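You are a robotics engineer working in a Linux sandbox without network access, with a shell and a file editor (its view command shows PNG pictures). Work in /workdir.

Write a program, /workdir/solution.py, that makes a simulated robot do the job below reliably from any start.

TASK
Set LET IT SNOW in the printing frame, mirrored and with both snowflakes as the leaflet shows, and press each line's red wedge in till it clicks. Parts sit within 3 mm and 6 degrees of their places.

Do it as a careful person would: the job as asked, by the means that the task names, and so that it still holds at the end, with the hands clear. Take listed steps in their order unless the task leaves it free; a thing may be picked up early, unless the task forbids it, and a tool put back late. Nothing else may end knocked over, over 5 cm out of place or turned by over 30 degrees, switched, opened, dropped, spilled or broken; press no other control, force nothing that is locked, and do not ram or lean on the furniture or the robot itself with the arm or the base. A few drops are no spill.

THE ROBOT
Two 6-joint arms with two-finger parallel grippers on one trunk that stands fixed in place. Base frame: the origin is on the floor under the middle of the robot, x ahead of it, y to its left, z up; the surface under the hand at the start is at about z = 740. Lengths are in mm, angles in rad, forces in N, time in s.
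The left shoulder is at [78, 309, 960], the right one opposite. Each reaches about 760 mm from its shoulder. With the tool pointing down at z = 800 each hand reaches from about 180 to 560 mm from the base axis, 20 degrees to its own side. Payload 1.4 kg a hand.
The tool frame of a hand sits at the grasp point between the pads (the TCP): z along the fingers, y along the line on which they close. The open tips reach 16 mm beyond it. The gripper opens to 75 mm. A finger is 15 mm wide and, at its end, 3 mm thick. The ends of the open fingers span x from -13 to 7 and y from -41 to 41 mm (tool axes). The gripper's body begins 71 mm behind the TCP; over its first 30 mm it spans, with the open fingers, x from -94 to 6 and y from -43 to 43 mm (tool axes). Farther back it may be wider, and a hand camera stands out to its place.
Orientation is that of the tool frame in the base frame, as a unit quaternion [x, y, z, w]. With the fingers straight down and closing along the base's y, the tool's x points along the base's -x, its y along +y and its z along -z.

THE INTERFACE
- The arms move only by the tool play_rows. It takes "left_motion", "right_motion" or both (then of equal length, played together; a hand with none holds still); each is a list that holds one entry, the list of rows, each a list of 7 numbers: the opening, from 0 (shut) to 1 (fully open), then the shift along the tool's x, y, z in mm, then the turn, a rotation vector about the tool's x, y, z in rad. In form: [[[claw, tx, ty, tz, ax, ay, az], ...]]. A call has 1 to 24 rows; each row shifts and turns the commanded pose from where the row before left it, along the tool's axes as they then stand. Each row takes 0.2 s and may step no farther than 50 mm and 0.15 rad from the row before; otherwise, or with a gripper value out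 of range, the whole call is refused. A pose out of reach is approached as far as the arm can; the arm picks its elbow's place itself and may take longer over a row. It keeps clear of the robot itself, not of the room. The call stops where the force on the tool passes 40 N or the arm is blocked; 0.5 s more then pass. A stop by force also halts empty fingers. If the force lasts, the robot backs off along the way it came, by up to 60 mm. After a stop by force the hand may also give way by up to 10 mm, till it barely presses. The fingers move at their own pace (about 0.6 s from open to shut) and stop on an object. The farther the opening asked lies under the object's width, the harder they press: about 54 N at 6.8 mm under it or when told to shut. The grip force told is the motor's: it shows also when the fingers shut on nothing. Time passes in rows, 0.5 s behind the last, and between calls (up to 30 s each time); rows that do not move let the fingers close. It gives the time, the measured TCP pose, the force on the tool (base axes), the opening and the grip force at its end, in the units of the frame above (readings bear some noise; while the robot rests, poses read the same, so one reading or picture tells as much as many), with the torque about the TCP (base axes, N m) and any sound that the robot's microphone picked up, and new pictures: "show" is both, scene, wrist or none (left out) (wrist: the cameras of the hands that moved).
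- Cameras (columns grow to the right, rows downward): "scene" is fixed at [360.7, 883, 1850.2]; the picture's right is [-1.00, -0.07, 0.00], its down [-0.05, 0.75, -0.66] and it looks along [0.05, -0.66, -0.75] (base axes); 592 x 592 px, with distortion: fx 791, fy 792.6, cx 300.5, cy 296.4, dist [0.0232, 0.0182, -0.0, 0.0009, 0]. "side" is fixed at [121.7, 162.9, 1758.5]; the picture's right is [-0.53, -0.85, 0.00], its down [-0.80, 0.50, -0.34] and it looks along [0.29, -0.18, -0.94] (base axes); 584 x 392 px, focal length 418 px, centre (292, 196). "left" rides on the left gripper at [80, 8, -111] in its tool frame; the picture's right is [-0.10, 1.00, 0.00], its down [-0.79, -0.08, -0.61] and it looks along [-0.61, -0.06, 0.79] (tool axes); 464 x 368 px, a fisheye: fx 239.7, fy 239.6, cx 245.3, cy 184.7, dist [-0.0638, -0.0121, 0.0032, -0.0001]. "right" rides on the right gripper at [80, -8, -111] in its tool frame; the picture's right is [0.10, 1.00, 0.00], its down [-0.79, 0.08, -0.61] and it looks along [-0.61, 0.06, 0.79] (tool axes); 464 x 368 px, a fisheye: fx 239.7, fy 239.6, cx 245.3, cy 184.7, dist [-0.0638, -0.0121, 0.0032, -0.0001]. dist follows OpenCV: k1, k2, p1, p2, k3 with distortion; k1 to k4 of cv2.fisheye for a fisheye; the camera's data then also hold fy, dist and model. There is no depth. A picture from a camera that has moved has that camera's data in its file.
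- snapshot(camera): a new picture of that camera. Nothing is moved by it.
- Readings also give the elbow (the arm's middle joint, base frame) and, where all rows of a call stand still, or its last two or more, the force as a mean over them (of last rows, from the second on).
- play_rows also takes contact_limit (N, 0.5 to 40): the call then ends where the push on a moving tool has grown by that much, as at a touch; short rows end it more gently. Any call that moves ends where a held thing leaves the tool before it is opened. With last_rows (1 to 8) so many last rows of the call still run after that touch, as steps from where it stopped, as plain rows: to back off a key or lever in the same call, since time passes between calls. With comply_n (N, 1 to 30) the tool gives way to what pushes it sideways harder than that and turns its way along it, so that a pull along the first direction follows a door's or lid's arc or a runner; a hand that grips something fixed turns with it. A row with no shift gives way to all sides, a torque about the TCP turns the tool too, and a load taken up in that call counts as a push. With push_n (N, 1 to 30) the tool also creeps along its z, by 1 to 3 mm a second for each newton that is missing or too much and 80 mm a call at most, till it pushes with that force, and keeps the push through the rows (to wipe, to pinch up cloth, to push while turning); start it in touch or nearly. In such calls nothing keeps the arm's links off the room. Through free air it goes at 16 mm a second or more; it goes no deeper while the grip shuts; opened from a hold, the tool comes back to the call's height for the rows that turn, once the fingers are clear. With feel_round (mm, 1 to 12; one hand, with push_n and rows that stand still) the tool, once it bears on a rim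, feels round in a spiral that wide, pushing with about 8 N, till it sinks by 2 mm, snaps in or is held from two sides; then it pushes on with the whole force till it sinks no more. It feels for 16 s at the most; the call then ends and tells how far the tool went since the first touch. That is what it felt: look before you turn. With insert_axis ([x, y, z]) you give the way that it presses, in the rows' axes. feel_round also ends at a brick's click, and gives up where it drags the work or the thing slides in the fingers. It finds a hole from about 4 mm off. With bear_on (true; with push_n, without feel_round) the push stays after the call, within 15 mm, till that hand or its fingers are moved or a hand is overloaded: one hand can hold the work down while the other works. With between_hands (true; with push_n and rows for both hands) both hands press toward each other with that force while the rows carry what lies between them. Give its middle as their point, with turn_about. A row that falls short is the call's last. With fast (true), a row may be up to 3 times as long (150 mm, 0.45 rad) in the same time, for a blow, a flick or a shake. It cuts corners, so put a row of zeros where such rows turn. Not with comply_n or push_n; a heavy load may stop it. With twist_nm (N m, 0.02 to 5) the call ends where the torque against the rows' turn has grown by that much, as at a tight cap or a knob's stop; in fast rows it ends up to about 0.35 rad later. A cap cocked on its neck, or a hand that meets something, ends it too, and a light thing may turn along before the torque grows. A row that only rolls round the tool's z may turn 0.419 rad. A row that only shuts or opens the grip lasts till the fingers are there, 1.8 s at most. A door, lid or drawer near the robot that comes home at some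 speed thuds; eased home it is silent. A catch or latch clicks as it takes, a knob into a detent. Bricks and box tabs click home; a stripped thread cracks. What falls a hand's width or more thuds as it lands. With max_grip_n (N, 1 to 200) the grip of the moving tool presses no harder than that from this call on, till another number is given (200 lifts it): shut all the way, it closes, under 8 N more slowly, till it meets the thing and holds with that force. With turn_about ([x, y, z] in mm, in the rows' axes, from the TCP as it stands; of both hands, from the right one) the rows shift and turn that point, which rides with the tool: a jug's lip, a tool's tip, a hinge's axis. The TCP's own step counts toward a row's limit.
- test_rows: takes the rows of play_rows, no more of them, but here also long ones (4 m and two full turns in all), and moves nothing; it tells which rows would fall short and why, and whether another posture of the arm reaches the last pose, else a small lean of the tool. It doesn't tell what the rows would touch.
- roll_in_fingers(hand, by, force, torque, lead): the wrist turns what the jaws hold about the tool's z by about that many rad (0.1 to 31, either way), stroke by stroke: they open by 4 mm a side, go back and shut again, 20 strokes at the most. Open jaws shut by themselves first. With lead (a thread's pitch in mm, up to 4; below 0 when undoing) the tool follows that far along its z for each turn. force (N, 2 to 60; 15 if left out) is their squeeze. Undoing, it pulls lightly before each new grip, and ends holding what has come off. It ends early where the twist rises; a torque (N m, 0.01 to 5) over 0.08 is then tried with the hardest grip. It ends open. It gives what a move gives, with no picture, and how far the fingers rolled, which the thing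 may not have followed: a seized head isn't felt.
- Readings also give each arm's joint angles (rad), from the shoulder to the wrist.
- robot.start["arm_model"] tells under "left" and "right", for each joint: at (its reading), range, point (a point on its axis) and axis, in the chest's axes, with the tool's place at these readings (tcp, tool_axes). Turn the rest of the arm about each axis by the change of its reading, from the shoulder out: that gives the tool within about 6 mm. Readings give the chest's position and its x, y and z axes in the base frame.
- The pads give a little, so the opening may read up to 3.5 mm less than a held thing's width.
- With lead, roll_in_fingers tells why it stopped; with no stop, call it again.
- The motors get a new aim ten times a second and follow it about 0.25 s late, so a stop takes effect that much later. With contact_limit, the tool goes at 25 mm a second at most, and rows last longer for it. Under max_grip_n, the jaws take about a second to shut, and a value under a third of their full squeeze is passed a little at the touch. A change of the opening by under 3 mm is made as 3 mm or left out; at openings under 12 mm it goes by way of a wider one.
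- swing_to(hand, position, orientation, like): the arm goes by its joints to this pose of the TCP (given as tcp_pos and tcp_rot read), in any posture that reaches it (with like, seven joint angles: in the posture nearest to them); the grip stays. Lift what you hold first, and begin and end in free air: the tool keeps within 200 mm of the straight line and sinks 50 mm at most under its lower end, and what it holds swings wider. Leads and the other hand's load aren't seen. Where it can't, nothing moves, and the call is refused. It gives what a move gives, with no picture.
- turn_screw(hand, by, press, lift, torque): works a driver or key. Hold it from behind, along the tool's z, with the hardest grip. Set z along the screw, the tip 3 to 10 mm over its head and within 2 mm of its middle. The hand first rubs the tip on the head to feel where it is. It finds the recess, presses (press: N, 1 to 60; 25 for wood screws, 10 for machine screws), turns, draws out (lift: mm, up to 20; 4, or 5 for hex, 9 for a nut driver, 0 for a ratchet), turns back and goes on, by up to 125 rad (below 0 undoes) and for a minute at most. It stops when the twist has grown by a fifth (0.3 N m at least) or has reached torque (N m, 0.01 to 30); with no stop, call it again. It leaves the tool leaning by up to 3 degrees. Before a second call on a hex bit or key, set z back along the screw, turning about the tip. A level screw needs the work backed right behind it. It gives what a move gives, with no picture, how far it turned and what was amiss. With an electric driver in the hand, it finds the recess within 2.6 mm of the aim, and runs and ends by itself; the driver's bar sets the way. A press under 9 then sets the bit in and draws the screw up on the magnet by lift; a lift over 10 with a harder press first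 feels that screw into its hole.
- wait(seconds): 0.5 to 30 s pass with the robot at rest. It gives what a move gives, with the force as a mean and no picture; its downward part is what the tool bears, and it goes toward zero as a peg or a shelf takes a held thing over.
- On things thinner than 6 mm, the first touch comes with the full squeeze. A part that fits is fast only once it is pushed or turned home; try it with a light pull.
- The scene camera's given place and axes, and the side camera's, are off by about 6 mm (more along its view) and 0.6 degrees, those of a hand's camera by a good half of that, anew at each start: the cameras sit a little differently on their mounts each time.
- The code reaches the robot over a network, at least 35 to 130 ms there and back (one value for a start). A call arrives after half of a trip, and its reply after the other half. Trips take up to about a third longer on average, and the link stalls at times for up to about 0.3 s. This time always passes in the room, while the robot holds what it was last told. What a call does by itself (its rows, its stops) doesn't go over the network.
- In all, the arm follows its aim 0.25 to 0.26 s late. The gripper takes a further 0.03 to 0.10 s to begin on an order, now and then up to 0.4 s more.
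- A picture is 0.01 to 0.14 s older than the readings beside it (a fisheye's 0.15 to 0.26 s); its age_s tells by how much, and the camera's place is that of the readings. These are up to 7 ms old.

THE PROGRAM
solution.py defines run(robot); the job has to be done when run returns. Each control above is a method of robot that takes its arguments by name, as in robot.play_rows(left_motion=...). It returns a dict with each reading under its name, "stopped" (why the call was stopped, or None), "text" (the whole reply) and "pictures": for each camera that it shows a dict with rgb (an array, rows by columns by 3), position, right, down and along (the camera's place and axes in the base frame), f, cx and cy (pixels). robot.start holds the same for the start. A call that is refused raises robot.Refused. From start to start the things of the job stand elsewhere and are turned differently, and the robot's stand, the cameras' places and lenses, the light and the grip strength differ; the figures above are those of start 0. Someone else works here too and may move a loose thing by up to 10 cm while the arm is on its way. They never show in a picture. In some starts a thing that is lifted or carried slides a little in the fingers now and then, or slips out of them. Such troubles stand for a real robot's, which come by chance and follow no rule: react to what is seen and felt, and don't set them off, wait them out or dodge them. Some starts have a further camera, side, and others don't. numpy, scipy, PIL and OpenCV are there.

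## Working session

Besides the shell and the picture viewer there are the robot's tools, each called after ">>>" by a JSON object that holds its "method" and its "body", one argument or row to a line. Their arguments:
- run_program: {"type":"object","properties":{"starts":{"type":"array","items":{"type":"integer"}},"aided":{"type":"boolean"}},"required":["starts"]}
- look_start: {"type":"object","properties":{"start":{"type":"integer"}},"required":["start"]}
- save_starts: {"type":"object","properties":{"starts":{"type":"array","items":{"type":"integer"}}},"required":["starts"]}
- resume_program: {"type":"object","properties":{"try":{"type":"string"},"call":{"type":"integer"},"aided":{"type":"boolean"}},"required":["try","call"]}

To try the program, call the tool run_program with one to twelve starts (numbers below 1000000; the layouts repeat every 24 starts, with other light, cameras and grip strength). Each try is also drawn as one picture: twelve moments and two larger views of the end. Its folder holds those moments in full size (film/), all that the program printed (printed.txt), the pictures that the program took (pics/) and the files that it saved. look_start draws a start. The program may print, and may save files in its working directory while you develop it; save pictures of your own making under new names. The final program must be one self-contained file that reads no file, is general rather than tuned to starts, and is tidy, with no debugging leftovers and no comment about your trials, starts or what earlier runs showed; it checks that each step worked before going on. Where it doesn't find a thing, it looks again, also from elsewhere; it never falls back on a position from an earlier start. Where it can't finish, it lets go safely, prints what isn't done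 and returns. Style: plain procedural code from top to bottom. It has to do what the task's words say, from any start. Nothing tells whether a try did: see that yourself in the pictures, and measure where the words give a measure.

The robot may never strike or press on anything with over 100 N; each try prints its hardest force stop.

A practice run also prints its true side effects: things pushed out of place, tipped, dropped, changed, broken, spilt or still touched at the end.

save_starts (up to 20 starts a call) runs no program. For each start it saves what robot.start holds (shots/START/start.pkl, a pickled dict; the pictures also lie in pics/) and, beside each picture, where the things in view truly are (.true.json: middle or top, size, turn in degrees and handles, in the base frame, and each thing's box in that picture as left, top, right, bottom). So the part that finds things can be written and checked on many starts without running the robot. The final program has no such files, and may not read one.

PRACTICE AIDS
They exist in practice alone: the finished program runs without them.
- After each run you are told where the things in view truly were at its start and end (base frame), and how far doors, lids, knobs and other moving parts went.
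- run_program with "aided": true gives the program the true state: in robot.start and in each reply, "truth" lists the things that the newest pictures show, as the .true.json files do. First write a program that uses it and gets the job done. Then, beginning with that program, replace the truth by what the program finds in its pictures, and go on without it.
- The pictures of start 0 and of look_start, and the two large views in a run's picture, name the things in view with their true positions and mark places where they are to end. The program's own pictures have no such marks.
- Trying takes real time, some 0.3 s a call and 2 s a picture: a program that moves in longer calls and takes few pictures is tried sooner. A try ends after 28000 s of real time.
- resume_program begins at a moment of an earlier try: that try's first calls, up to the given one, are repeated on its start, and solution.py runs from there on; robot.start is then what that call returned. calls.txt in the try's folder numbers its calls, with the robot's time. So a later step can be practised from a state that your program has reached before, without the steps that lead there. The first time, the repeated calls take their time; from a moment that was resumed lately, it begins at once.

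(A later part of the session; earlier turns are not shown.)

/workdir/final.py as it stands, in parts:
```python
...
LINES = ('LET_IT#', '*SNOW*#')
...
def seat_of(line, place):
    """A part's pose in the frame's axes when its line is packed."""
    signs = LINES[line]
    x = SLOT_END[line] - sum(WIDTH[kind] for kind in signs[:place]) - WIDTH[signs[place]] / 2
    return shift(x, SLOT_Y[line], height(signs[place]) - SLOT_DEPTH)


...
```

>>> {"method": "run_program", "body": {
  "starts": [180,181,182,183,184,185,186,187,188,189,190,191]
}}

```text
start 180: the program ran to its end; ended at 1220 s after 634 calls; force stops 0; side effects: none; picture: runs/032_start180/film.png
truly, at the start (base frame, mm): printing frame middle [506.0, 14.0, 748.0], turned 105.0 degrees; letter l block middle [467.0, -185.0, 756.0], turned -106.0 degrees; letter e block middle [461.0, 273.0, 756.0], turned 78.0 degrees; letter t block middle [380.0, -280.0, 756.0], turned -102.0 degrees; blank space block middle [388.0, 230.0, 754.0], turned -98.0 degrees; letter i block middle [535.0, 317.0, 756.0], turned -8.0 degrees; letter t block middle [392.0, -225.0, 756.0], turned -100.0 degrees; snowflake block middle [451.0, 218.0, 756.0], turned -102.0 degrees; letter s block middle [517.0, -254.0, 756.0], turned 74.0 degrees; letter n block middle [472.0, 328.0, 756.0], turned -103.0 degrees; letter o block middle [405.0, -171.0, 756.0], turned -104.0 degrees; letter w block middle [524.0, 262.0, 756.0], turned -10.0 degrees; snowflake block middle [455.0, -240.0, 756.0], turned -100.0 degrees; locking wedge middle [505.0, -308.0, 754.0], turned -103.0 degrees; locking wedge middle [399.0, 285.0, 754.0], turned -101.0 degrees; shallow type tray middle [455.0, -240.0,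 744.0], turned -103.0 degrees
truly, at the end (base frame, mm): printing frame middle [506.0, 14.0, 748.0], turned 105.0 degrees; letter l block middle [471.0, 54.0, 758.0], turned 105.0 degrees; letter e block middle [475.0, 38.0, 758.0], turned 105.0 degrees; letter t block middle [491.0, -21.0, 758.0], turned 105.0 degrees; blank space block middle [484.0, 6.0, 756.0], turned -75.0 degrees; letter i block middle [487.0, -6.0, 758.0], turned -75.0 degrees; letter t block middle [480.0, 21.0, 758.0], turned 105.0 degrees; snowflake block middle [513.0, 79.0, 758.0], turned 105.0 degrees; letter s block middle [519.0, 60.0, 758.0], turned -75.0 degrees; letter n block middle [524.0, 42.0, 758.0], turned 105.0 degrees; letter o block middle [529.0, 24.0, 758.0], turned 105.0 degrees; letter w block middle [535.0, 1.0, 758.0], turned 105.0 degrees; snowflake block middle [541.0, -22.0, 758.0], turned 105.0 degrees; locking wedge middle [495.0, -38.0, 756.0], turned -75.0 degrees; locking wedge middle [546.0, -41.0, 756.0], turned 105.0 degrees; shallow type tray middle [462.0, 273.0, 744.0], turned -101.0 degrees

start 181: the program ran to its end; ended at 1078 s after 637 calls; force stops 0; side effects: none; picture: runs/032_start181/film.png
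truly, at the start (base frame, mm): printing frame middle [403.0, -232.0, 748.0], turned -172.0 degrees; letter l block middle [320.0, -433.0, 756.0], turned -146.0 degrees; letter e block middle [680.0, -158.0, 756.0], turned 58.0 degrees; letter t block middle [191.0, -448.0, 756.0], turned -143.0 degrees; blank space block middle [597.0, -173.0, 754.0], turned -119.0 degrees; letter i block middle [764.0, -142.0, 756.0], turned -28.0 degrees; letter t block middle [236.0, -415.0, 756.0], turned -141.0 degrees; snowflake block middle [652.0, -206.0, 756.0], turned -122.0 degrees; letter s block middle [313.0, -518.0, 756.0], turned 34.0 degrees; letter n block middle [709.0, -110.0, 756.0], turned -124.0 degrees; letter o block middle [281.0, -381.0, 756.0], turned -145.0 degrees; letter w block middle [735.0, -190.0, 756.0], turned -30.0 degrees; snowflake block middle [274.0, -466.0, 756.0], turned -141.0 degrees; locking wedge middle [267.0, -551.0, 754.0], turned -144.0 degrees; locking wedge middle [625.0, -125.0, 754.0], turned -121.0 degrees; letter h block middle [358.0, -484.0, 756.0], turned -144.0 degrees
truly, at the end (base frame, mm): printing frame middle [403.0, -232.0, 748.0], turned -172.0 degrees; letter l block middle [359.0, -262.0, 758.0], turned -172.0 degrees; letter e block middle [376.0, -260.0, 758.0], turned -172.0 degrees; letter t block middle [436.0, -252.0, 758.0], turned -172.0 degrees; blank space block middle [408.0, -256.0, 756.0], turned -172.0 degrees; letter i block middle [421.0, -254.0, 758.0], turned -172.0 degrees; letter t block middle [393.0, -258.0, 758.0], turned -172.0 degrees; snowflake block middle [443.0, -202.0, 758.0], turned -173.0 degrees; letter s block middle [359.0, -213.0, 758.0], turned 8.0 degrees; letter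 n block middle [378.0, -211.0, 758.0], turned -172.0 degrees; letter o block middle [397.0, -209.0, 758.0], turned -172.0 degrees; letter w block middle [420.0, -206.0, 758.0], turned -172.0 degrees; snowflake block middle [340.0, -217.0, 758.0], turned -172.0 degrees; locking wedge middle [454.0, -250.0, 756.0], turned -172.0 degrees; locking wedge middle [463.0, -200.0, 756.0], turned -173.0 degrees; shallow type tray middle [289.0, -488.0, 744.0], turned -144.0 degrees

start 182: the program ran to its end; ended at 923 s after 510 calls; force stops 0; side effects: none; picture: runs/032_start182/film.png
truly, at the start (base frame, mm): printing frame middle [464.0, 62.0, 748.0], turned 57.0 degrees; letter l block middle [402.0, -132.0, 756.0], turned -101.0 degrees; letter e block middle [442.0, 302.0, 756.0], turned 85.0 degrees; letter t block middle [323.0, -234.0, 756.0], turned -98.0 degrees; blank space block middle [374.0, 250.0, 754.0], turned -91.0 degrees; letter i block middle [509.0, 354.0, 756.0], turned 0.0 degrees; letter t block middle [331.0, -179.0, 756.0], turned -96.0 degrees; snowflake block middle [438.0, 246.0, 756.0], turned -95.0 degrees; letter s block middle [458.0, -196.0, 756.0], turned 79.0 degrees; letter n block middle [445.0, 358.0, 756.0], turned -96.0 degrees; letter o block middle [339.0, -123.0, 756.0], turned -99.0 degrees; letter w block middle [506.0, 298.0, 756.0], turned -3.0 degrees; snowflake block middle [394.0, -188.0, 756.0], turned -95.0 degrees; locking wedge middle [450.0, -252.0, 754.0], turned -98.0 degrees; locking wedge middle [378.0, 306.0, 754.0], turned -93.0 degrees; shallow type tray middle [394.0, -188.0, 744.0], turned -98.0 degrees
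truly, at the end (base frame, mm): printing frame middle [464.0, 62.0, 748.0], turned 57.0 degrees; letter l block middle [469.0, 114.0, 758.0], turned 57.0 degrees; letter e block middle [460.0, 101.0, 758.0], turned 57.0 degrees; letter t block middle [427.0, 50.0, 758.0], turned 58.0 degrees; blank space block middle [443.0, 73.0, 756.0], turned 57.0 degrees; letter i block middle [436.0, 62.0, 758.0], turned -122.0 degrees; letter t block middle [451.0, 86.0, 758.0], turned 57.0 degrees; snowflake block middle [517.0, 100.0, 758.0], turned 57.0 degrees; letter s block middle [506.0, 83.0, 758.0], turned -122.0 degrees; letter n block middle [496.0, 68.0, 758.0], turned 57.0 degrees; letter o block middle [486.0, 51.0, 758.0], turned 57.0 degrees; letter w block middle [473.0, 32.0, 758.0], turned 57.0 degrees; snowflake block middle [460.0, 12.0, 758.0], turned -123.0 degrees; locking wedge middle [450.0, -5.0, 756.0], turned -122.0 degrees; locking wedge middle [418.0, 34.0, 756.0], turned 57.0 degrees; shallow type tray middle [442.0, 302.0, 744.0], turned -93.0 degrees

start 183: the program ran to its end; ended at 931 s after 515 calls; force stops 0; side effects: none; picture: runs/032_start183/film.png
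truly, at the start (base frame, mm): printing frame middle [490.0, 27.0, 748.0], turned 89.0 degrees; letter l block middle [501.0, -180.0, 756.0], turned -100.0 degrees; letter e block middle [574.0, 289.0, 756.0], turned 65.0 degrees; letter t block middle [423.0, -283.0, 756.0], turned -97.0 degrees; blank space block middle [493.0, 263.0, 754.0], turned -111.0 degrees; letter i block middle [655.0, 315.0, 756.0], turned -20.0 degrees; letter t block middle [431.0, -227.0, 756.0], turned -95.0 degrees; snowflake block middle [552.0, 238.0, 756.0], turned -115.0 degrees; letter s block middle [557.0, -244.0, 756.0], turned 80.0 degrees; letter n block middle [596.0, 341.0, 756.0], turned -116.0 degrees; letter o block middle [438.0, -172.0, 756.0], turned -99.0 degrees; letter w block middle [633.0, 264.0, 756.0], turned -23.0 degrees; snowflake block middle [494.0, -235.0, 756.0], turned -95.0 degrees; locking wedge middle [550.0, -299.0, 754.0], turned -97.0 degrees; locking wedge middle [515.0, 315.0, 754.0], turned -113.0 degrees; shallow type tray middle [494.0, -235.0, 744.0], turned -97.0 degrees
truly, at the end (base frame, mm): printing frame middle [490.0, 27.0, 748.0], turned 89.0 degrees; letter l block middle [467.0, 74.0, 758.0], turned 89.0 degrees; letter e block middle [467.0, 58.0, 758.0], turned 89.0 degrees; letter t block middle [466.0, 40.0, 758.0], turned 89.0 degrees; blank space block middle [466.0, 25.0, 756.0], turned 89.0 degrees; letter i block middle [466.0, 12.0, 758.0], turned -91.0 degrees; letter t block middle [466.0, -3.0, 758.0], turned 89.0 degrees; snowflake block middle [515.0, 87.0, 758.0], turned 89.0 degrees; letter s block middle [515.0, 67.0, 758.0], turned 89.0 degrees; letter n block middle [514.0, 49.0, 758.0], turned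 89.0 degrees; letter o block middle [514.0, 29.0, 758.0], turned -91.0 degrees; letter w block middle [513.0, 6.0, 758.0], turned 89.0 degrees; snowflake block middle [513.0, -18.0, 758.0], turned -91.0 degrees; locking wedge middle [465.0, -21.0, 756.0], turned -91.0 degrees; locking wedge middle [513.0, -38.0, 756.0], turned 89.0 degrees; shallow type tray middle [494.0, -235.0, 744.0], turned -97.0 degrees

start 184: the program ran to its end; ended at 927 s after 532 calls; force stops 0; side effects: none; picture: runs/032_start184/film.png
truly, at the start (base frame, mm): printing frame middle [566.0, -56.0, 748.0], turned -180.0 degrees; letter l block middle [471.0, -223.0, 756.0], turned -88.0 degrees; letter e block middle [449.0, 148.0, 756.0], turned 104.0 degrees; letter t block middle [417.0, -341.0, 756.0], turned -85.0 degrees; blank space block middle [402.0, 77.0, 754.0], turned -72.0 degrees; letter i block middle [495.0, 219.0, 756.0], turned 19.0 degrees; letter t block middle [412.0, -285.0, 756.0], turned -83.0 degrees; snowflake block middle [464.0, 94.0, 756.0], turned -76.0 degrees; letter s block middle [540.0, -273.0, 756.0], turned 92.0 degrees; letter n block middle [433.0, 202.0, 756.0], turned -77.0 degrees; letter o block middle [407.0, -229.0, 756.0], turned -86.0 degrees; letter w block middle [510.0, 165.0, 756.0], turned 17.0 degrees; snowflake block middle [476.0, -279.0, 756.0], turned -82.0 degrees; locking wedge middle [545.0, -329.0, 754.0], turned -85.0 degrees; locking wedge middle [387.0, 131.0, 754.0], turned -74.0 degrees; snowman hat middle [355.0, 555.0, 746.0], turned -90.0 degrees
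truly, at the end (base frame, mm): printing frame middle [566.0, -56.0, 748.0], turned -180.0 degrees; letter l block middle [519.0, -80.0, 758.0], turned 180.0 degrees; letter e block middle [536.0, -80.0, 758.0], turned 180.0 degrees; letter t block middle [598.0, -80.0, 758.0], turned -180.0 degrees; blank space block middle [569.0, -80.0, 756.0], turned 180.0 degrees; letter i block middle [583.0, -80.0, 758.0], turned 0.0 degrees; letter t block middle [553.0, -80.0, 758.0], turned 180.0 degrees; snowflake block middle [610.0, -32.0, 758.0], turned -180.0 degrees; letter s block middle [525.0, -32.0, 758.0], turned -180.0 degrees; letter n block middle [544.0, -32.0, 758.0], turned 0.0 degrees; letter o block middle [563.0, -32.0, 758.0], turned -180.0 degrees; letter w block middle [586.0, -32.0, 758.0], turned -180.0 degrees; snowflake block middle [506.0, -33.0, 758.0], turned -180.0 degrees; locking wedge middle [614.0, -80.0, 756.0], turned 0.0 degrees; locking wedge middle [630.0, -32.0, 756.0], turned -180.0 degrees; gate post middle [485.0, 435.0, 772.0], turned -90.0 degrees

start 185: the program ran to its end; ended at 964 s after 553 calls; force stops 0; side effects: none; picture: runs/032_start185/film.png
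truly, at the start (base frame, mm): printing frame middle [303.0, -25.0, 748.0], turned -172.0 degrees; letter l block middle [429.0, -197.0, 756.0], turned -100.0 degrees; letter e block middle [369.0, 257.0, 756.0], turned 85.0 degrees; letter t block middle [351.0, -299.0, 756.0], turned -97.0 degrees; blank space block middle [302.0, 205.0, 754.0], turned -91.0 degrees; letter i block middle [437.0, 309.0, 756.0], turned 0.0 degrees; letter t block middle [358.0, -244.0, 756.0], turned -95.0 degrees; snowflake block middle [366.0, 201.0, 756.0], turned -95.0 degrees; letter s block middle [485.0, -260.0, 756.0], turned 80.0 degrees; letter n block middle [373.0, 312.0, 756.0], turned -96.0 degrees; letter o block middle [365.0, -188.0, 756.0], turned -99.0 degrees; letter w block middle [433.0, 253.0, 756.0], turned -3.0 degrees; snowflake block middle [421.0, -252.0, 756.0], turned -95.0 degrees; locking wedge middle [478.0, -316.0, 754.0], turned -97.0 degrees; locking wedge middle [305.0, 260.0, 754.0], turned -93.0 degrees; shallow type tray middle [421.0, -252.0, 744.0], turned -97.0 degrees
truly, at the end (base frame, mm): printing frame middle [303.0, -25.0, 748.0], turned -172.0 degrees; letter l block middle [260.0, -56.0, 758.0], turned -172.0 degrees; letter e block middle [276.0, -53.0, 758.0], turned -172.0 degrees; letter t block middle [336.0, -45.0, 758.0], turned -172.0 degrees; blank space block middle [309.0, -49.0, 756.0], turned -172.0 degrees; letter i block middle [321.0, -47.0, 758.0], turned 8.0 degrees; letter t block middle [293.0, -51.0, 758.0], turned -172.0 degrees; snowflake block middle [343.0, 5.0, 758.0], turned -171.0 degrees; letter s block middle [259.0, -8.0, 758.0], turned -172.0 degrees; letter n block middle [278.0, -5.0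, 758.0], turned -172.0 degrees; letter o block middle [297.0, -2.0, 758.0], turned -172.0 degrees; letter w block middle [320.0, 1.0, 758.0], turned -172.0 degrees; snowflake block middle [240.0, -11.0, 758.0], turned -172.0 degrees; locking wedge middle [354.0, -42.0, 756.0], turned -172.0 degrees; locking wedge middle [363.0, 7.0, 756.0], turned -172.0 degrees; gate post middle [385.0, 535.0, 772.0], turned -90.0 degrees

start 186: the program ran to its end; ended at 823 s after 448 calls; force stops 0; side effects: none; picture: runs/032_start186/film.png
truly, at the start (base frame, mm): printing frame middle [373.0, -8.0, 748.0], turned -22.0 degrees; letter l block middle [314.0, -222.0, 756.0], turned -99.0 degrees; letter e block middle [347.0, 210.0, 756.0], turned 95.0 degrees; letter t block middle [239.0, -328.0, 756.0], turned -95.0 degrees; blank space block middle [289.0, 147.0, 754.0], turned -82.0 degrees; letter i block middle [404.0, 272.0, 756.0], turned 9.0 degrees; letter t block middle [245.0, -272.0, 756.0], turned -93.0 degrees; snowflake block middle [353.0, 154.0, 756.0], turned -85.0 degrees; letter s block middle [372.0, -284.0, 756.0], turned 81.0 degrees; letter n block middle [341.0, 265.0, 756.0], turned -87.0 degrees; letter o block middle [250.0, -216.0, 756.0], turned -97.0 degrees; letter w block middle [410.0, 217.0, 756.0], turned 7.0 degrees; snowflake block middle [309.0, -278.0, 756.0], turned -93.0 degrees; locking wedge middle [367.0, -340.0, 754.0], turned -96.0 degrees; locking wedge middle [283.0, 203.0, 754.0], turned -84.0 degrees; shallow type tray middle [309.0, -278.0, 744.0], turned -96.0 degrees
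truly, at the end (base frame, mm): printing frame middle [373.0, -8.0, 748.0], turned -22.0 degrees; letter l block middle [426.0, -2.0, 758.0], turned -22.0 degrees; letter e block middle [411.0, 3.0, 758.0], turned -22.0 degrees; letter t block middle [354.0, 26.0, 758.0], turned -21.0 degrees; blank space block middle [380.0, 15.0, 756.0], turned -22.0 degrees; letter i block middle [368.0, 20.0, 758.0], turned -22.0 degrees; letter t block middle [395.0, 10.0, 758.0], turned -22.0 degrees; snowflake block middle [324.0, -14.0, 758.0], turned -22.0 degrees; letter s block middle [403.0, -45.0, 758.0], turned -22.0 degrees; letter n block middle [385.0, -38.0, 758.0], turned -22.0 degrees; letter o block middle [367.0, -31.0, 758.0], turned 158.0 degrees; letter w block middle [346.0, -22.0, 758.0], turned -22.0 degrees; snowflake block middle [421.0, -52.0, 758.0], turned 158.0 degrees; locking wedge middle [338.0, 32.0, 756.0], turned -22.0 degrees; locking wedge middle [305.0, -6.0, 756.0], turned -22.0 degrees; shallow type tray middle [309.0, -278.0, 744.0], turned -96.0 degrees

start 187: the program ran to its end; ended at 900 s after 484 calls; force stops 0; side effects: none; picture: runs/032_start187/film.png
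truly, at the start (base frame, mm): printing frame middle [396.0, -56.0, 748.0], turned -177.0 degrees; letter l block middle [440.0, -210.0, 756.0], turned -106.0 degrees; letter e block middle [368.0, 158.0, 756.0], turned 86.0 degrees; letter t block middle [352.0, -305.0, 756.0], turned -103.0 degrees; blank space block middle [302.0, 105.0, 754.0], turned -90.0 degrees; letter i block middle [434.0, 212.0, 756.0], turned 1.0 degrees; letter t block middle [365.0, -250.0, 756.0], turned -101.0 degrees; snowflake block middle [366.0, 102.0, 756.0], turned -94.0 degrees; letter s block middle [490.0, -279.0, 756.0], turned 74.0 degrees; letter n block middle [371.0, 214.0, 756.0], turned -95.0 degrees; letter o block middle [378.0, -196.0, 756.0], turned -104.0 degrees; letter w block middle [432.0, 156.0, 756.0], turned -1.0 degrees; snowflake block middle [427.0, -265.0, 756.0], turned -101.0 degrees; locking wedge middle [477.0, -334.0, 754.0], turned -103.0 degrees; locking wedge middle [304.0, 161.0, 754.0], turned -92.0 degrees; shallow type tray middle [427.0, -265.0, 744.0], turned -103.0 degrees
truly, at the end (base frame, mm): printing frame middle [396.0, -56.0, 748.0], turned -177.0 degrees; letter l block middle [350.0, -83.0, 758.0], turned -177.0 degrees; letter e block middle [366.0, -81.0, 758.0], turned -177.0 degrees; letter t block middle [427.0, -78.0, 758.0], turned -177.0 degrees; blank space block middle [399.0, -80.0, 756.0], turned -177.0 degrees; letter i block middle [412.0, -79.0, 758.0], turned 3.0 degrees; letter t block middle [384.0, -81.0, 758.0], turned -177.0 degrees; snowflake block middle [438.0, -30.0, 758.0], turned -177.0 degrees; letter s block middle [354.0, -34.0, 758.0], turned 3.0 degrees; letter n block middle [372.0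, -33.0, 758.0], turned -177.0 degrees; letter o block middle [391.0, -32.0, 758.0], turned -177.0 degrees; letter w block middle [414.0, -31.0, 758.0], turned -177.0 degrees; snowflake block middle [334.0, -35.0, 758.0], turned -177.0 degrees; locking wedge middle [445.0, -78.0, 756.0], turned -177.0 degrees; locking wedge middle [458.0, -29.0, 756.0], turned 3.0 degrees; gate post middle [385.0, 435.0, 772.0], turned -90.0 degrees

start 188: the program ran to its end; ended at 1018 s after 557 calls; force stops 0; side effects: none; picture: runs/032_start188/film.png
truly, at the start (base frame, mm): printing frame middle [472.0, -23.0, 748.0], turned -145.0 degrees; letter l block middle [452.0, -218.0, 756.0], turned -69.0 degrees; letter e block middle [409.0, 234.0, 756.0], turned 119.0 degrees; letter t block middle [439.0, -347.0, 756.0], turned -66.0 degrees; blank space block middle [382.0, 153.0, 754.0], turned -57.0 degrees; letter i block middle [435.0, 315.0, 756.0], turned 34.0 degrees; letter t block middle [416.0, -296.0, 756.0], turned -64.0 degrees; snowflake block middle [437.0, 186.0, 756.0], turned -61.0 degrees; letter s block middle [533.0, -244.0, 756.0], turned 111.0 degrees; letter n block middle [380.0, 282.0, 756.0], turned -62.0 degrees; letter o block middle [393.0, -244.0, 756.0], turned -68.0 degrees; letter w block middle [464.0, 267.0, 756.0], turned 31.0 degrees; snowflake block middle [475.0, -270.0, 756.0], turned -64.0 degrees; locking wedge middle [556.0, -295.0, 754.0], turned -66.0 degrees; locking wedge middle [354.0, 202.0, 754.0], turned -59.0 degrees; shallow type tray middle [409.0, 234.0, 744.0], turned -59.0 degrees
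truly, at the end (base frame, mm): printing frame middle [472.0, -23.0, 748.0], turned -145.0 degrees; letter l block middle [447.0, -70.0, 758.0], turned -145.0 degrees; letter e block middle [460.0, -60.0, 758.0], turned -145.0 degrees; letter t block middle [510.0, -26.0, 758.0], turned -145.0 degrees; blank space block middle [487.0, -41.0, 756.0], turned -145.0 degrees; letter i block middle [498.0, -34.0, 758.0], turned 35.0 degrees; letter t block middle [475.0, -50.0, 758.0], turned -145.0 degrees; snowflake block middle [494.0, 22.0, 758.0], turned -145.0 degrees; letter s block middle [425.0, -27.0, 758.0], turned -145.0 degrees; letter n block middle [440.0, -17.0, 758.0], turned -145.0 degrees; letter o block middle [456.0, -6.0, 758.0], turned 35.0 degrees; letter w block middle [475.0, 8.0, 758.0], turned -145.0 degrees; snowflake block middle [409.0, -38.0, 758.0], turned 35.0 degrees; locking wedge middle [525.0, -16.0, 756.0], turned 35.0 degrees; locking wedge middle [511.0, 33.0, 756.0], turned -145.0 degrees; gate post middle [435.0, 485.0, 772.0], turned -90.0 degrees

start 189: the program ran to its end; ended at 731 s after 435 calls; force stops 0; side effects: none; picture: runs/032_start189/film.png
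truly, at the start (base frame, mm): printing frame middle [413.0, -26.0, 748.0], turned -4.0 degrees; letter l block middle [359.0, -222.0, 756.0], turned -63.0 degrees; letter e block middle [343.0, 211.0, 756.0], turned 64.0 degrees; letter t block middle [359.0, -351.0, 756.0], turned -60.0 degrees; blank space block middle [261.0, 186.0, 754.0], turned -112.0 degrees; letter i block middle [424.0, 235.0, 756.0], turned -22.0 degrees; letter t block middle [331.0, -302.0, 756.0], turned -58.0 degrees; snowflake block middle [319.0, 160.0, 756.0], turned -116.0 degrees; letter s block middle [443.0, -239.0, 756.0], turned 117.0 degrees; letter n block middle [366.0, 262.0, 756.0], turned -117.0 degrees; letter o block middle [304.0, -254.0, 756.0], turned -62.0 degrees; letter w block middle [401.0, 184.0, 756.0], turned -24.0 degrees; snowflake block middle [387.0, -271.0, 756.0], turned -58.0 degrees; locking wedge middle [470.0, -288.0, 754.0], turned -60.0 degrees; locking wedge middle [284.0, 237.0, 754.0], turned -115.0 degrees; letter a block middle [377.0, 133.0, 756.0], turned -113.0 degrees
truly, at the end (base frame, mm): printing frame middle [413.0, -26.0, 748.0], turned -4.0 degrees; letter l block middle [462.0, -5.0, 758.0], turned -4.0 degrees; letter e block middle [446.0, -4.0, 758.0], turned -4.0 degrees; letter t block middle [385.0, 1.0, 758.0], turned -5.0 degrees; blank space block middle [413.0, -1.0, 756.0], turned 176.0 degrees; letter i block middle [400.0, 0.0, 758.0], turned -5.0 degrees; letter t block middle [428.0, -2.0, 758.0], turned -4.0 degrees; snowflake block middle [368.0, -46.0, 758.0], turned 176.0 degrees; letter s block middle [452.0, -53.0, 758.0], turned 176.0 degrees; letter n block middle [434.0, -52.0, 758.0], turned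 176.0 degrees; letter o block middle [415.0, -50.0, 758.0], turned -4.0 degrees; letter w block middle [392.0, -48.0, 758.0], turned -4.0 degrees; snowflake block middle [472.0, -54.0, 758.0], turned -4.0 degrees; locking wedge middle [368.0, 2.0, 756.0], turned -5.0 degrees; locking wedge middle [348.0, -45.0, 756.0], turned -4.0 degrees; gate post middle [385.0, 485.0, 772.0], turned -90.0 degrees

start 190: the program ran to its end; ended at 1170 s after 696 calls; force stops 0; side effects: none; picture: runs/032_start190/film.png
truly, at the start (base frame, mm): printing frame middle [646.0, 35.0, 748.0], turned -26.0 degrees; letter l block middle [520.0, -162.0, 756.0], turned -68.0 degrees; letter e block middle [575.0, 288.0, 756.0], turned 90.0 degrees; letter t block middle [509.0, -290.0, 756.0], turned -65.0 degrees; blank space block middle [513.0, 229.0, 754.0], turned -86.0 degrees; letter i block middle [637.0, 346.0, 756.0], turned 5.0 degrees; letter t block middle [486.0, -240.0, 756.0], turned -63.0 degrees; snowflake block middle [577.0, 232.0, 756.0], turned -90.0 degrees; letter s block middle [602.0, -186.0, 756.0], turned 112.0 degrees; letter n block middle [573.0, 344.0, 756.0], turned -91.0 degrees; letter o block middle [462.0, -189.0, 756.0], turned -66.0 degrees; letter w block middle [639.0, 290.0, 756.0], turned 3.0 degrees; snowflake block middle [544.0, -213.0, 756.0], turned -63.0 degrees; locking wedge middle [625.0, -236.0, 754.0], turned -65.0 degrees; locking wedge middle [511.0, 285.0, 754.0], turned -88.0 degrees; shallow type tray middle [544.0, -213.0, 744.0], turned -65.0 degrees
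truly, at the end (base frame, mm): printing frame middle [517.0, 88.0, 748.0], turned -25.0 degrees; letter l block middle [570.0, 89.0, 758.0], turned -25.0 degrees; letter e block middle [555.0, 96.0, 758.0], turned -25.0 degrees; letter t block middle [500.0, 122.0, 758.0], turned -25.0 degrees; blank space block middle [524.0, 110.0, 756.0], turned -25.0 degrees; letter i block middle [513.0, 116.0, 758.0], turned -25.0 degrees; letter t block middle [539.0, 104.0, 758.0], turned -25.0 degrees; snowflake block middle [562.0, 41.0, 758.0], turned -25.0 degrees; letter s block middle [544.0, 48.0, 758.0], turned 155.0 degrees; letter n block middle [527.0, 57.0, 758.0], turned 155.0 degrees; letter o block middle [509.0, 65.0, 758.0], turned -25.0 degrees; letter w block middle [489.0, 74.0, 758.0], turned -25.0 degrees; snowflake block middle [467.0, 84.0, 758.0], turned -25.0 degrees; locking wedge middle [448.0, 93.0, 756.0], turned 155.0 degrees; locking wedge middle [483.0, 129.0, 756.0], turned 155.0 degrees; shallow type tray middle [575.0, 288.0, 744.0], turned -88.0 degrees

start 191: the program ran to its end; ended at 851 s after 509 calls; force stops 0; side effects: none; picture: runs/032_start191/film.png
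truly, at the start (base frame, mm): printing frame middle [357.0, -60.0, 748.0], turned 177.0 degrees; letter l block middle [435.0, -284.0, 756.0], turned -112.0 degrees; letter e block middle [416.0, 159.0, 756.0], turned 101.0 degrees; letter t block middle [338.0, -369.0, 756.0], turned -109.0 degrees; blank space block middle [366.0, 90.0, 754.0], turned -75.0 degrees; letter i block middle [467.0, 227.0, 756.0], turned 15.0 degrees; letter t block middle [356.0, -316.0, 756.0], turned -106.0 degrees; snowflake block middle [429.0, 104.0, 756.0], turned -79.0 degrees; letter s block middle [477.0, -357.0, 756.0], turned 68.0 degrees; letter n block middle [404.0, 214.0, 756.0], turned -80.0 degrees; letter o block middle [374.0, -263.0, 756.0], turned -110.0 degrees; letter w block middle [479.0, 173.0, 756.0], turned 13.0 degrees; snowflake block middle [417.0, -337.0, 756.0], turned -106.0 degrees; locking wedge middle [459.0, -410.0, 754.0], turned -109.0 degrees; locking wedge middle [354.0, 145.0, 754.0], turned -78.0 degrees; gate post middle [435.0, 435.0, 772.0], turned -90.0 degrees
truly, at the end (base frame, mm): printing frame middle [357.0, -60.0, 748.0], turned 177.0 degrees; letter l block middle [308.0, -81.0, 758.0], turned 177.0 degrees; letter e block middle [325.0, -82.0, 758.0], turned 177.0 degrees; letter t block middle [385.0, -86.0, 758.0], turned 176.0 degrees; blank space block middle [358.0, -84.0, 756.0], turned -3.0 degrees; letter i block middle [370.0, -84.0, 758.0], turned -4.0 degrees; letter t block middle [342.0, -83.0, 758.0], turned 177.0 degrees; snowflake block middle [402.0, -39.0, 758.0], turned -4.0 degrees; letter s block middle [317.0, -34.0, 758.0], turned -3.0 degrees; letter n block middle [336.0, -35.0, 758.0], turned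 -3.0 degrees; letter o block middle [355.0, -36.0, 758.0], turned 177.0 degrees; letter w block middle [378.0, -37.0, 758.0], turned 177.0 degrees; snowflake block middle [298.0, -33.0, 758.0], turned 177.0 degrees; locking wedge middle [403.0, -87.0, 756.0], turned 176.0 degrees; locking wedge middle [422.0, -40.0, 756.0], turned -3.0 degrees; shallow type tray middle [417.0, -337.0, 744.0], turned -109.0 degrees
```

```bash
cd /workdir && cat > check_end.py <<'E'
import sys, numpy as np
from final import seat_of, LINES
names = 'LET_IT*SNOW*##'
for row in open(sys.argv[1]).read().strip().split('\n'):
    start, *items = row.split(';')
    v = np.array([i.split() for i in items], float)
    fx, fy, _, fa = v[0]; c, s = np.cos(np.radians(fa)), np.sin(np.radians(fa))
    free = [(k, seat_of(l, p)) for l in (0, 1) for p, k in enumerate(LINES[l])]
    offs, turns, ok = [], [], True
    for k, (x, y, z, a) in zip(names, v[1:]):
        u = np.array([c * (x - fx) + s * (y - fy), -s * (x - fx) + c * (y - fy)])
        i = min((i for i in range(len(free)) if free[i][0] == k), key=lambda i: np.linalg.norm(free[i][1][:2, 3] - u))
        S = free.pop(i)[1]; period = 360 if k in 'LETW' else 180
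        offs.append((round(float(np.linalg.norm(S[:2, 3] - u)), 1), k)); turns.append(abs((a - fa + period / 2) % period - period / 2))
        ok &= z == (756 if k in '_#' else 758)
    print(start, 'worst off', max(offs), 'worst turn', max(turns), 'all down', ok)
E
cat > /tmp/e32.txt <<'E'
180;506 14 748 105;471 54 758 105;475 38 758 105;491 -21 758 105;484 6 756 -75;487 -6 758 -75;480 21 758 105;513 79 758 105;519 60 758 -75;524 42 758 105;529 24 758 105;535 1 758 105;541 -22 758 105;495 -38 756 -75;546 -41 756 105
181;403 -232 748 -172;359 -262 758 -172;376 -260 758 -172;436 -252 758 -172;408 -256 756 -172;421 -254 758 -172;393 -258 758 -172;443 -202 758 -173;359 -213 758 8;378 -211 758 -172;397 -209 758 -172;420 -206 758 -172;340 -217 758 -172;454 -250 756 -172;463 -200 756 -173
182;464 62 748 57;469 114 758 57;460 101 758 57;427 50 758 58;443 73 756 57;436 62 758 -122;451 86 758 57;517 100 758 57;506 83 758 -122;496 68 758 57;486 51 758 57;473 32 758 57;460 12 758 -123;450 -5 756 -122;418 34 756 57
183;490 27 748 89;467 74 758 89;467 58 758 89;466 40 758 89;466 25 756 89;466 12 758 -91;466 -3 758 89;515 87 758 89;515 67 758 89;514 49 758 89;514 29 758 -91;513 6 758 89;513 -18 758 -91;465 -21 756 -91;513 -38 756 89
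184;566 -56 748 -180;519 -80 758 180;536 -80 758 180;598 -80 758 -180;569 -80 756 180;583 -80 758 0;553 -80 758 180;610 -32 758 -180;525 -32 758 -180;544 -32 758 0;563 -32 758 -180;586 -32 758 -180;506 -33 758 -180;614 -80 756 0;630 -32 756 -180
185;303 -25 748 -172;260 -56 758 -172;276 -53 758 -172;336 -45 758 -172;309 -49 756 -172;321 -47 758 8;293 -51 758 -172;343 5 758 -171;259 -8 758 -172;278 -5 758 -172;297 -2 758 -172;320 1 758 -172;240 -11 758 -172;354 -42 756 -172;363 7 756 -172
186;373 -8 748 -22;426 -2 758 -22;411 3 758 -22;354 26 758 -21;380 15 756 -22;368 20 758 -22;395 10 758 -22;324 -14 758 -22;403 -45 758 -22;385 -38 758 -22;367 -31 758 158;346 -22 758 -22;421 -52 758 158;338 32 756 -22;305 -6 756 -22
187;396 -56 748 -177;350 -83 758 -177;366 -81 758 -177;427 -78 758 -177;399 -80 756 -177;412 -79 758 3;384 -81 758 -177;438 -30 758 -177;354 -34 758 3;372 -33 758 -177;391 -32 758 -177;414 -31 758 -177;334 -35 758 -177;445 -78 756 -177;458 -29 756 3
188;472 -23 748 -145;447 -70 758 -145;460 -60 758 -145;510 -26 758 -145;487 -41 756 -145;498 -34 758 35;475 -50 758 -145;494 22 758 -145;425 -27 758 -145;440 -17 758 -145;456 -6 758 35;475 8 758 -145;409 -38 758 35;525 -16 756 35;511 33 756 -145
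189;413 -26 748 -4;462 -5 758 -4;446 -4 758 -4;385 1 758 -5;413 -1 756 176;400 0 758 -5;428 -2 758 -4;368 -46 758 176;452 -53 758 176;434 -52 758 176;415 -50 758 -4;392 -48 758 -4;472 -54 758 -4;368 2 756 -5;348 -45 756 -4
190;517 88 748 -25;570 89 758 -25;555 96 758 -25;500 122 758 -25;524 110 756 -25;513 116 758 -25;539 104 758 -25;562 41 758 -25;544 48 758 155;527 57 758 155;509 65 758 -25;489 74 758 -25;467 84 758 -25;448 93 756 155;483 129 756 155
191;357 -60 748 177;308 -81 758 177;325 -82 758 177;385 -86 758 176;358 -84 756 -3;370 -84 758 -4;342 -83 758 177;402 -39 758 -4;317 -34 758 -3;336 -35 758 -3;355 -36 758 177;378 -37 758 177;298 -33 758 177;403 -87 756 176;422 -40 756 -3
E
python check_end.py /tmp/e32.txt; cat runs/032_*/printed.txt | wc -c; grep -c swing_to runs/032_*/calls.txt | tr '\n' ' '; cmp solution.py final.py && echo same
python - <<'E'
from PIL import Image, ImageDraw
import glob
W=Image.new('RGB',(4*480,3*480))
for i,d in enumerate(sorted(glob.glob('runs/032_*'))):
    im=Image.open(sorted(glob.glob(d+'/film/*'))[-1]).convert('RGB').resize((480,480),Image.LANCZOS)
    ImageDraw.Draw(im).text((5,5),d[9:],fill='yellow')
    W.paste(im,(i%4*480,i//4*480))
W.save('/tmp/ends.png')
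E
```

```text
180 worst off (1.5, 'O') worst turn 0.0 all down True
181 worst off (2.3, '#') worst turn 1.0 all down True
182 worst off (2.8, '#') worst turn 1.0 all down True
183 worst off (2.6, '#') worst turn 0.0 all down True
184 worst off (2.1, 'T') worst turn 0.0 all down True
185 worst off (2.3, '#') worst turn 1.0 all down True
186 worst off (1.6, '#') worst turn 1.0 all down True
187 worst off (2.0, '#') worst turn 0.0 all down True
188 worst off (1.7, '#') worst turn 0.0 all down True
189 worst off (1.4, '*') worst turn 1.0 all down True
190 worst off (2.6, '#') worst turn 0.0 all down True
191 worst off (1.6, '#') worst turn 1.0 all down True
0
runs/032_start180/calls.txt:0 runs/032_start181/calls.txt:0 runs/032_start182/calls.txt:0 runs/032_start183/calls.txt:0 runs/032_start184/calls.txt:1 runs/032_start185/calls.txt:0 runs/032_start186/calls.txt:0 runs/032_start187/calls.txt:0 runs/032_start188/calls.txt:0 runs/032_start189/calls.txt:0 runs/032_start190/calls.txt:0 runs/032_start191/calls.txt:0 same
```

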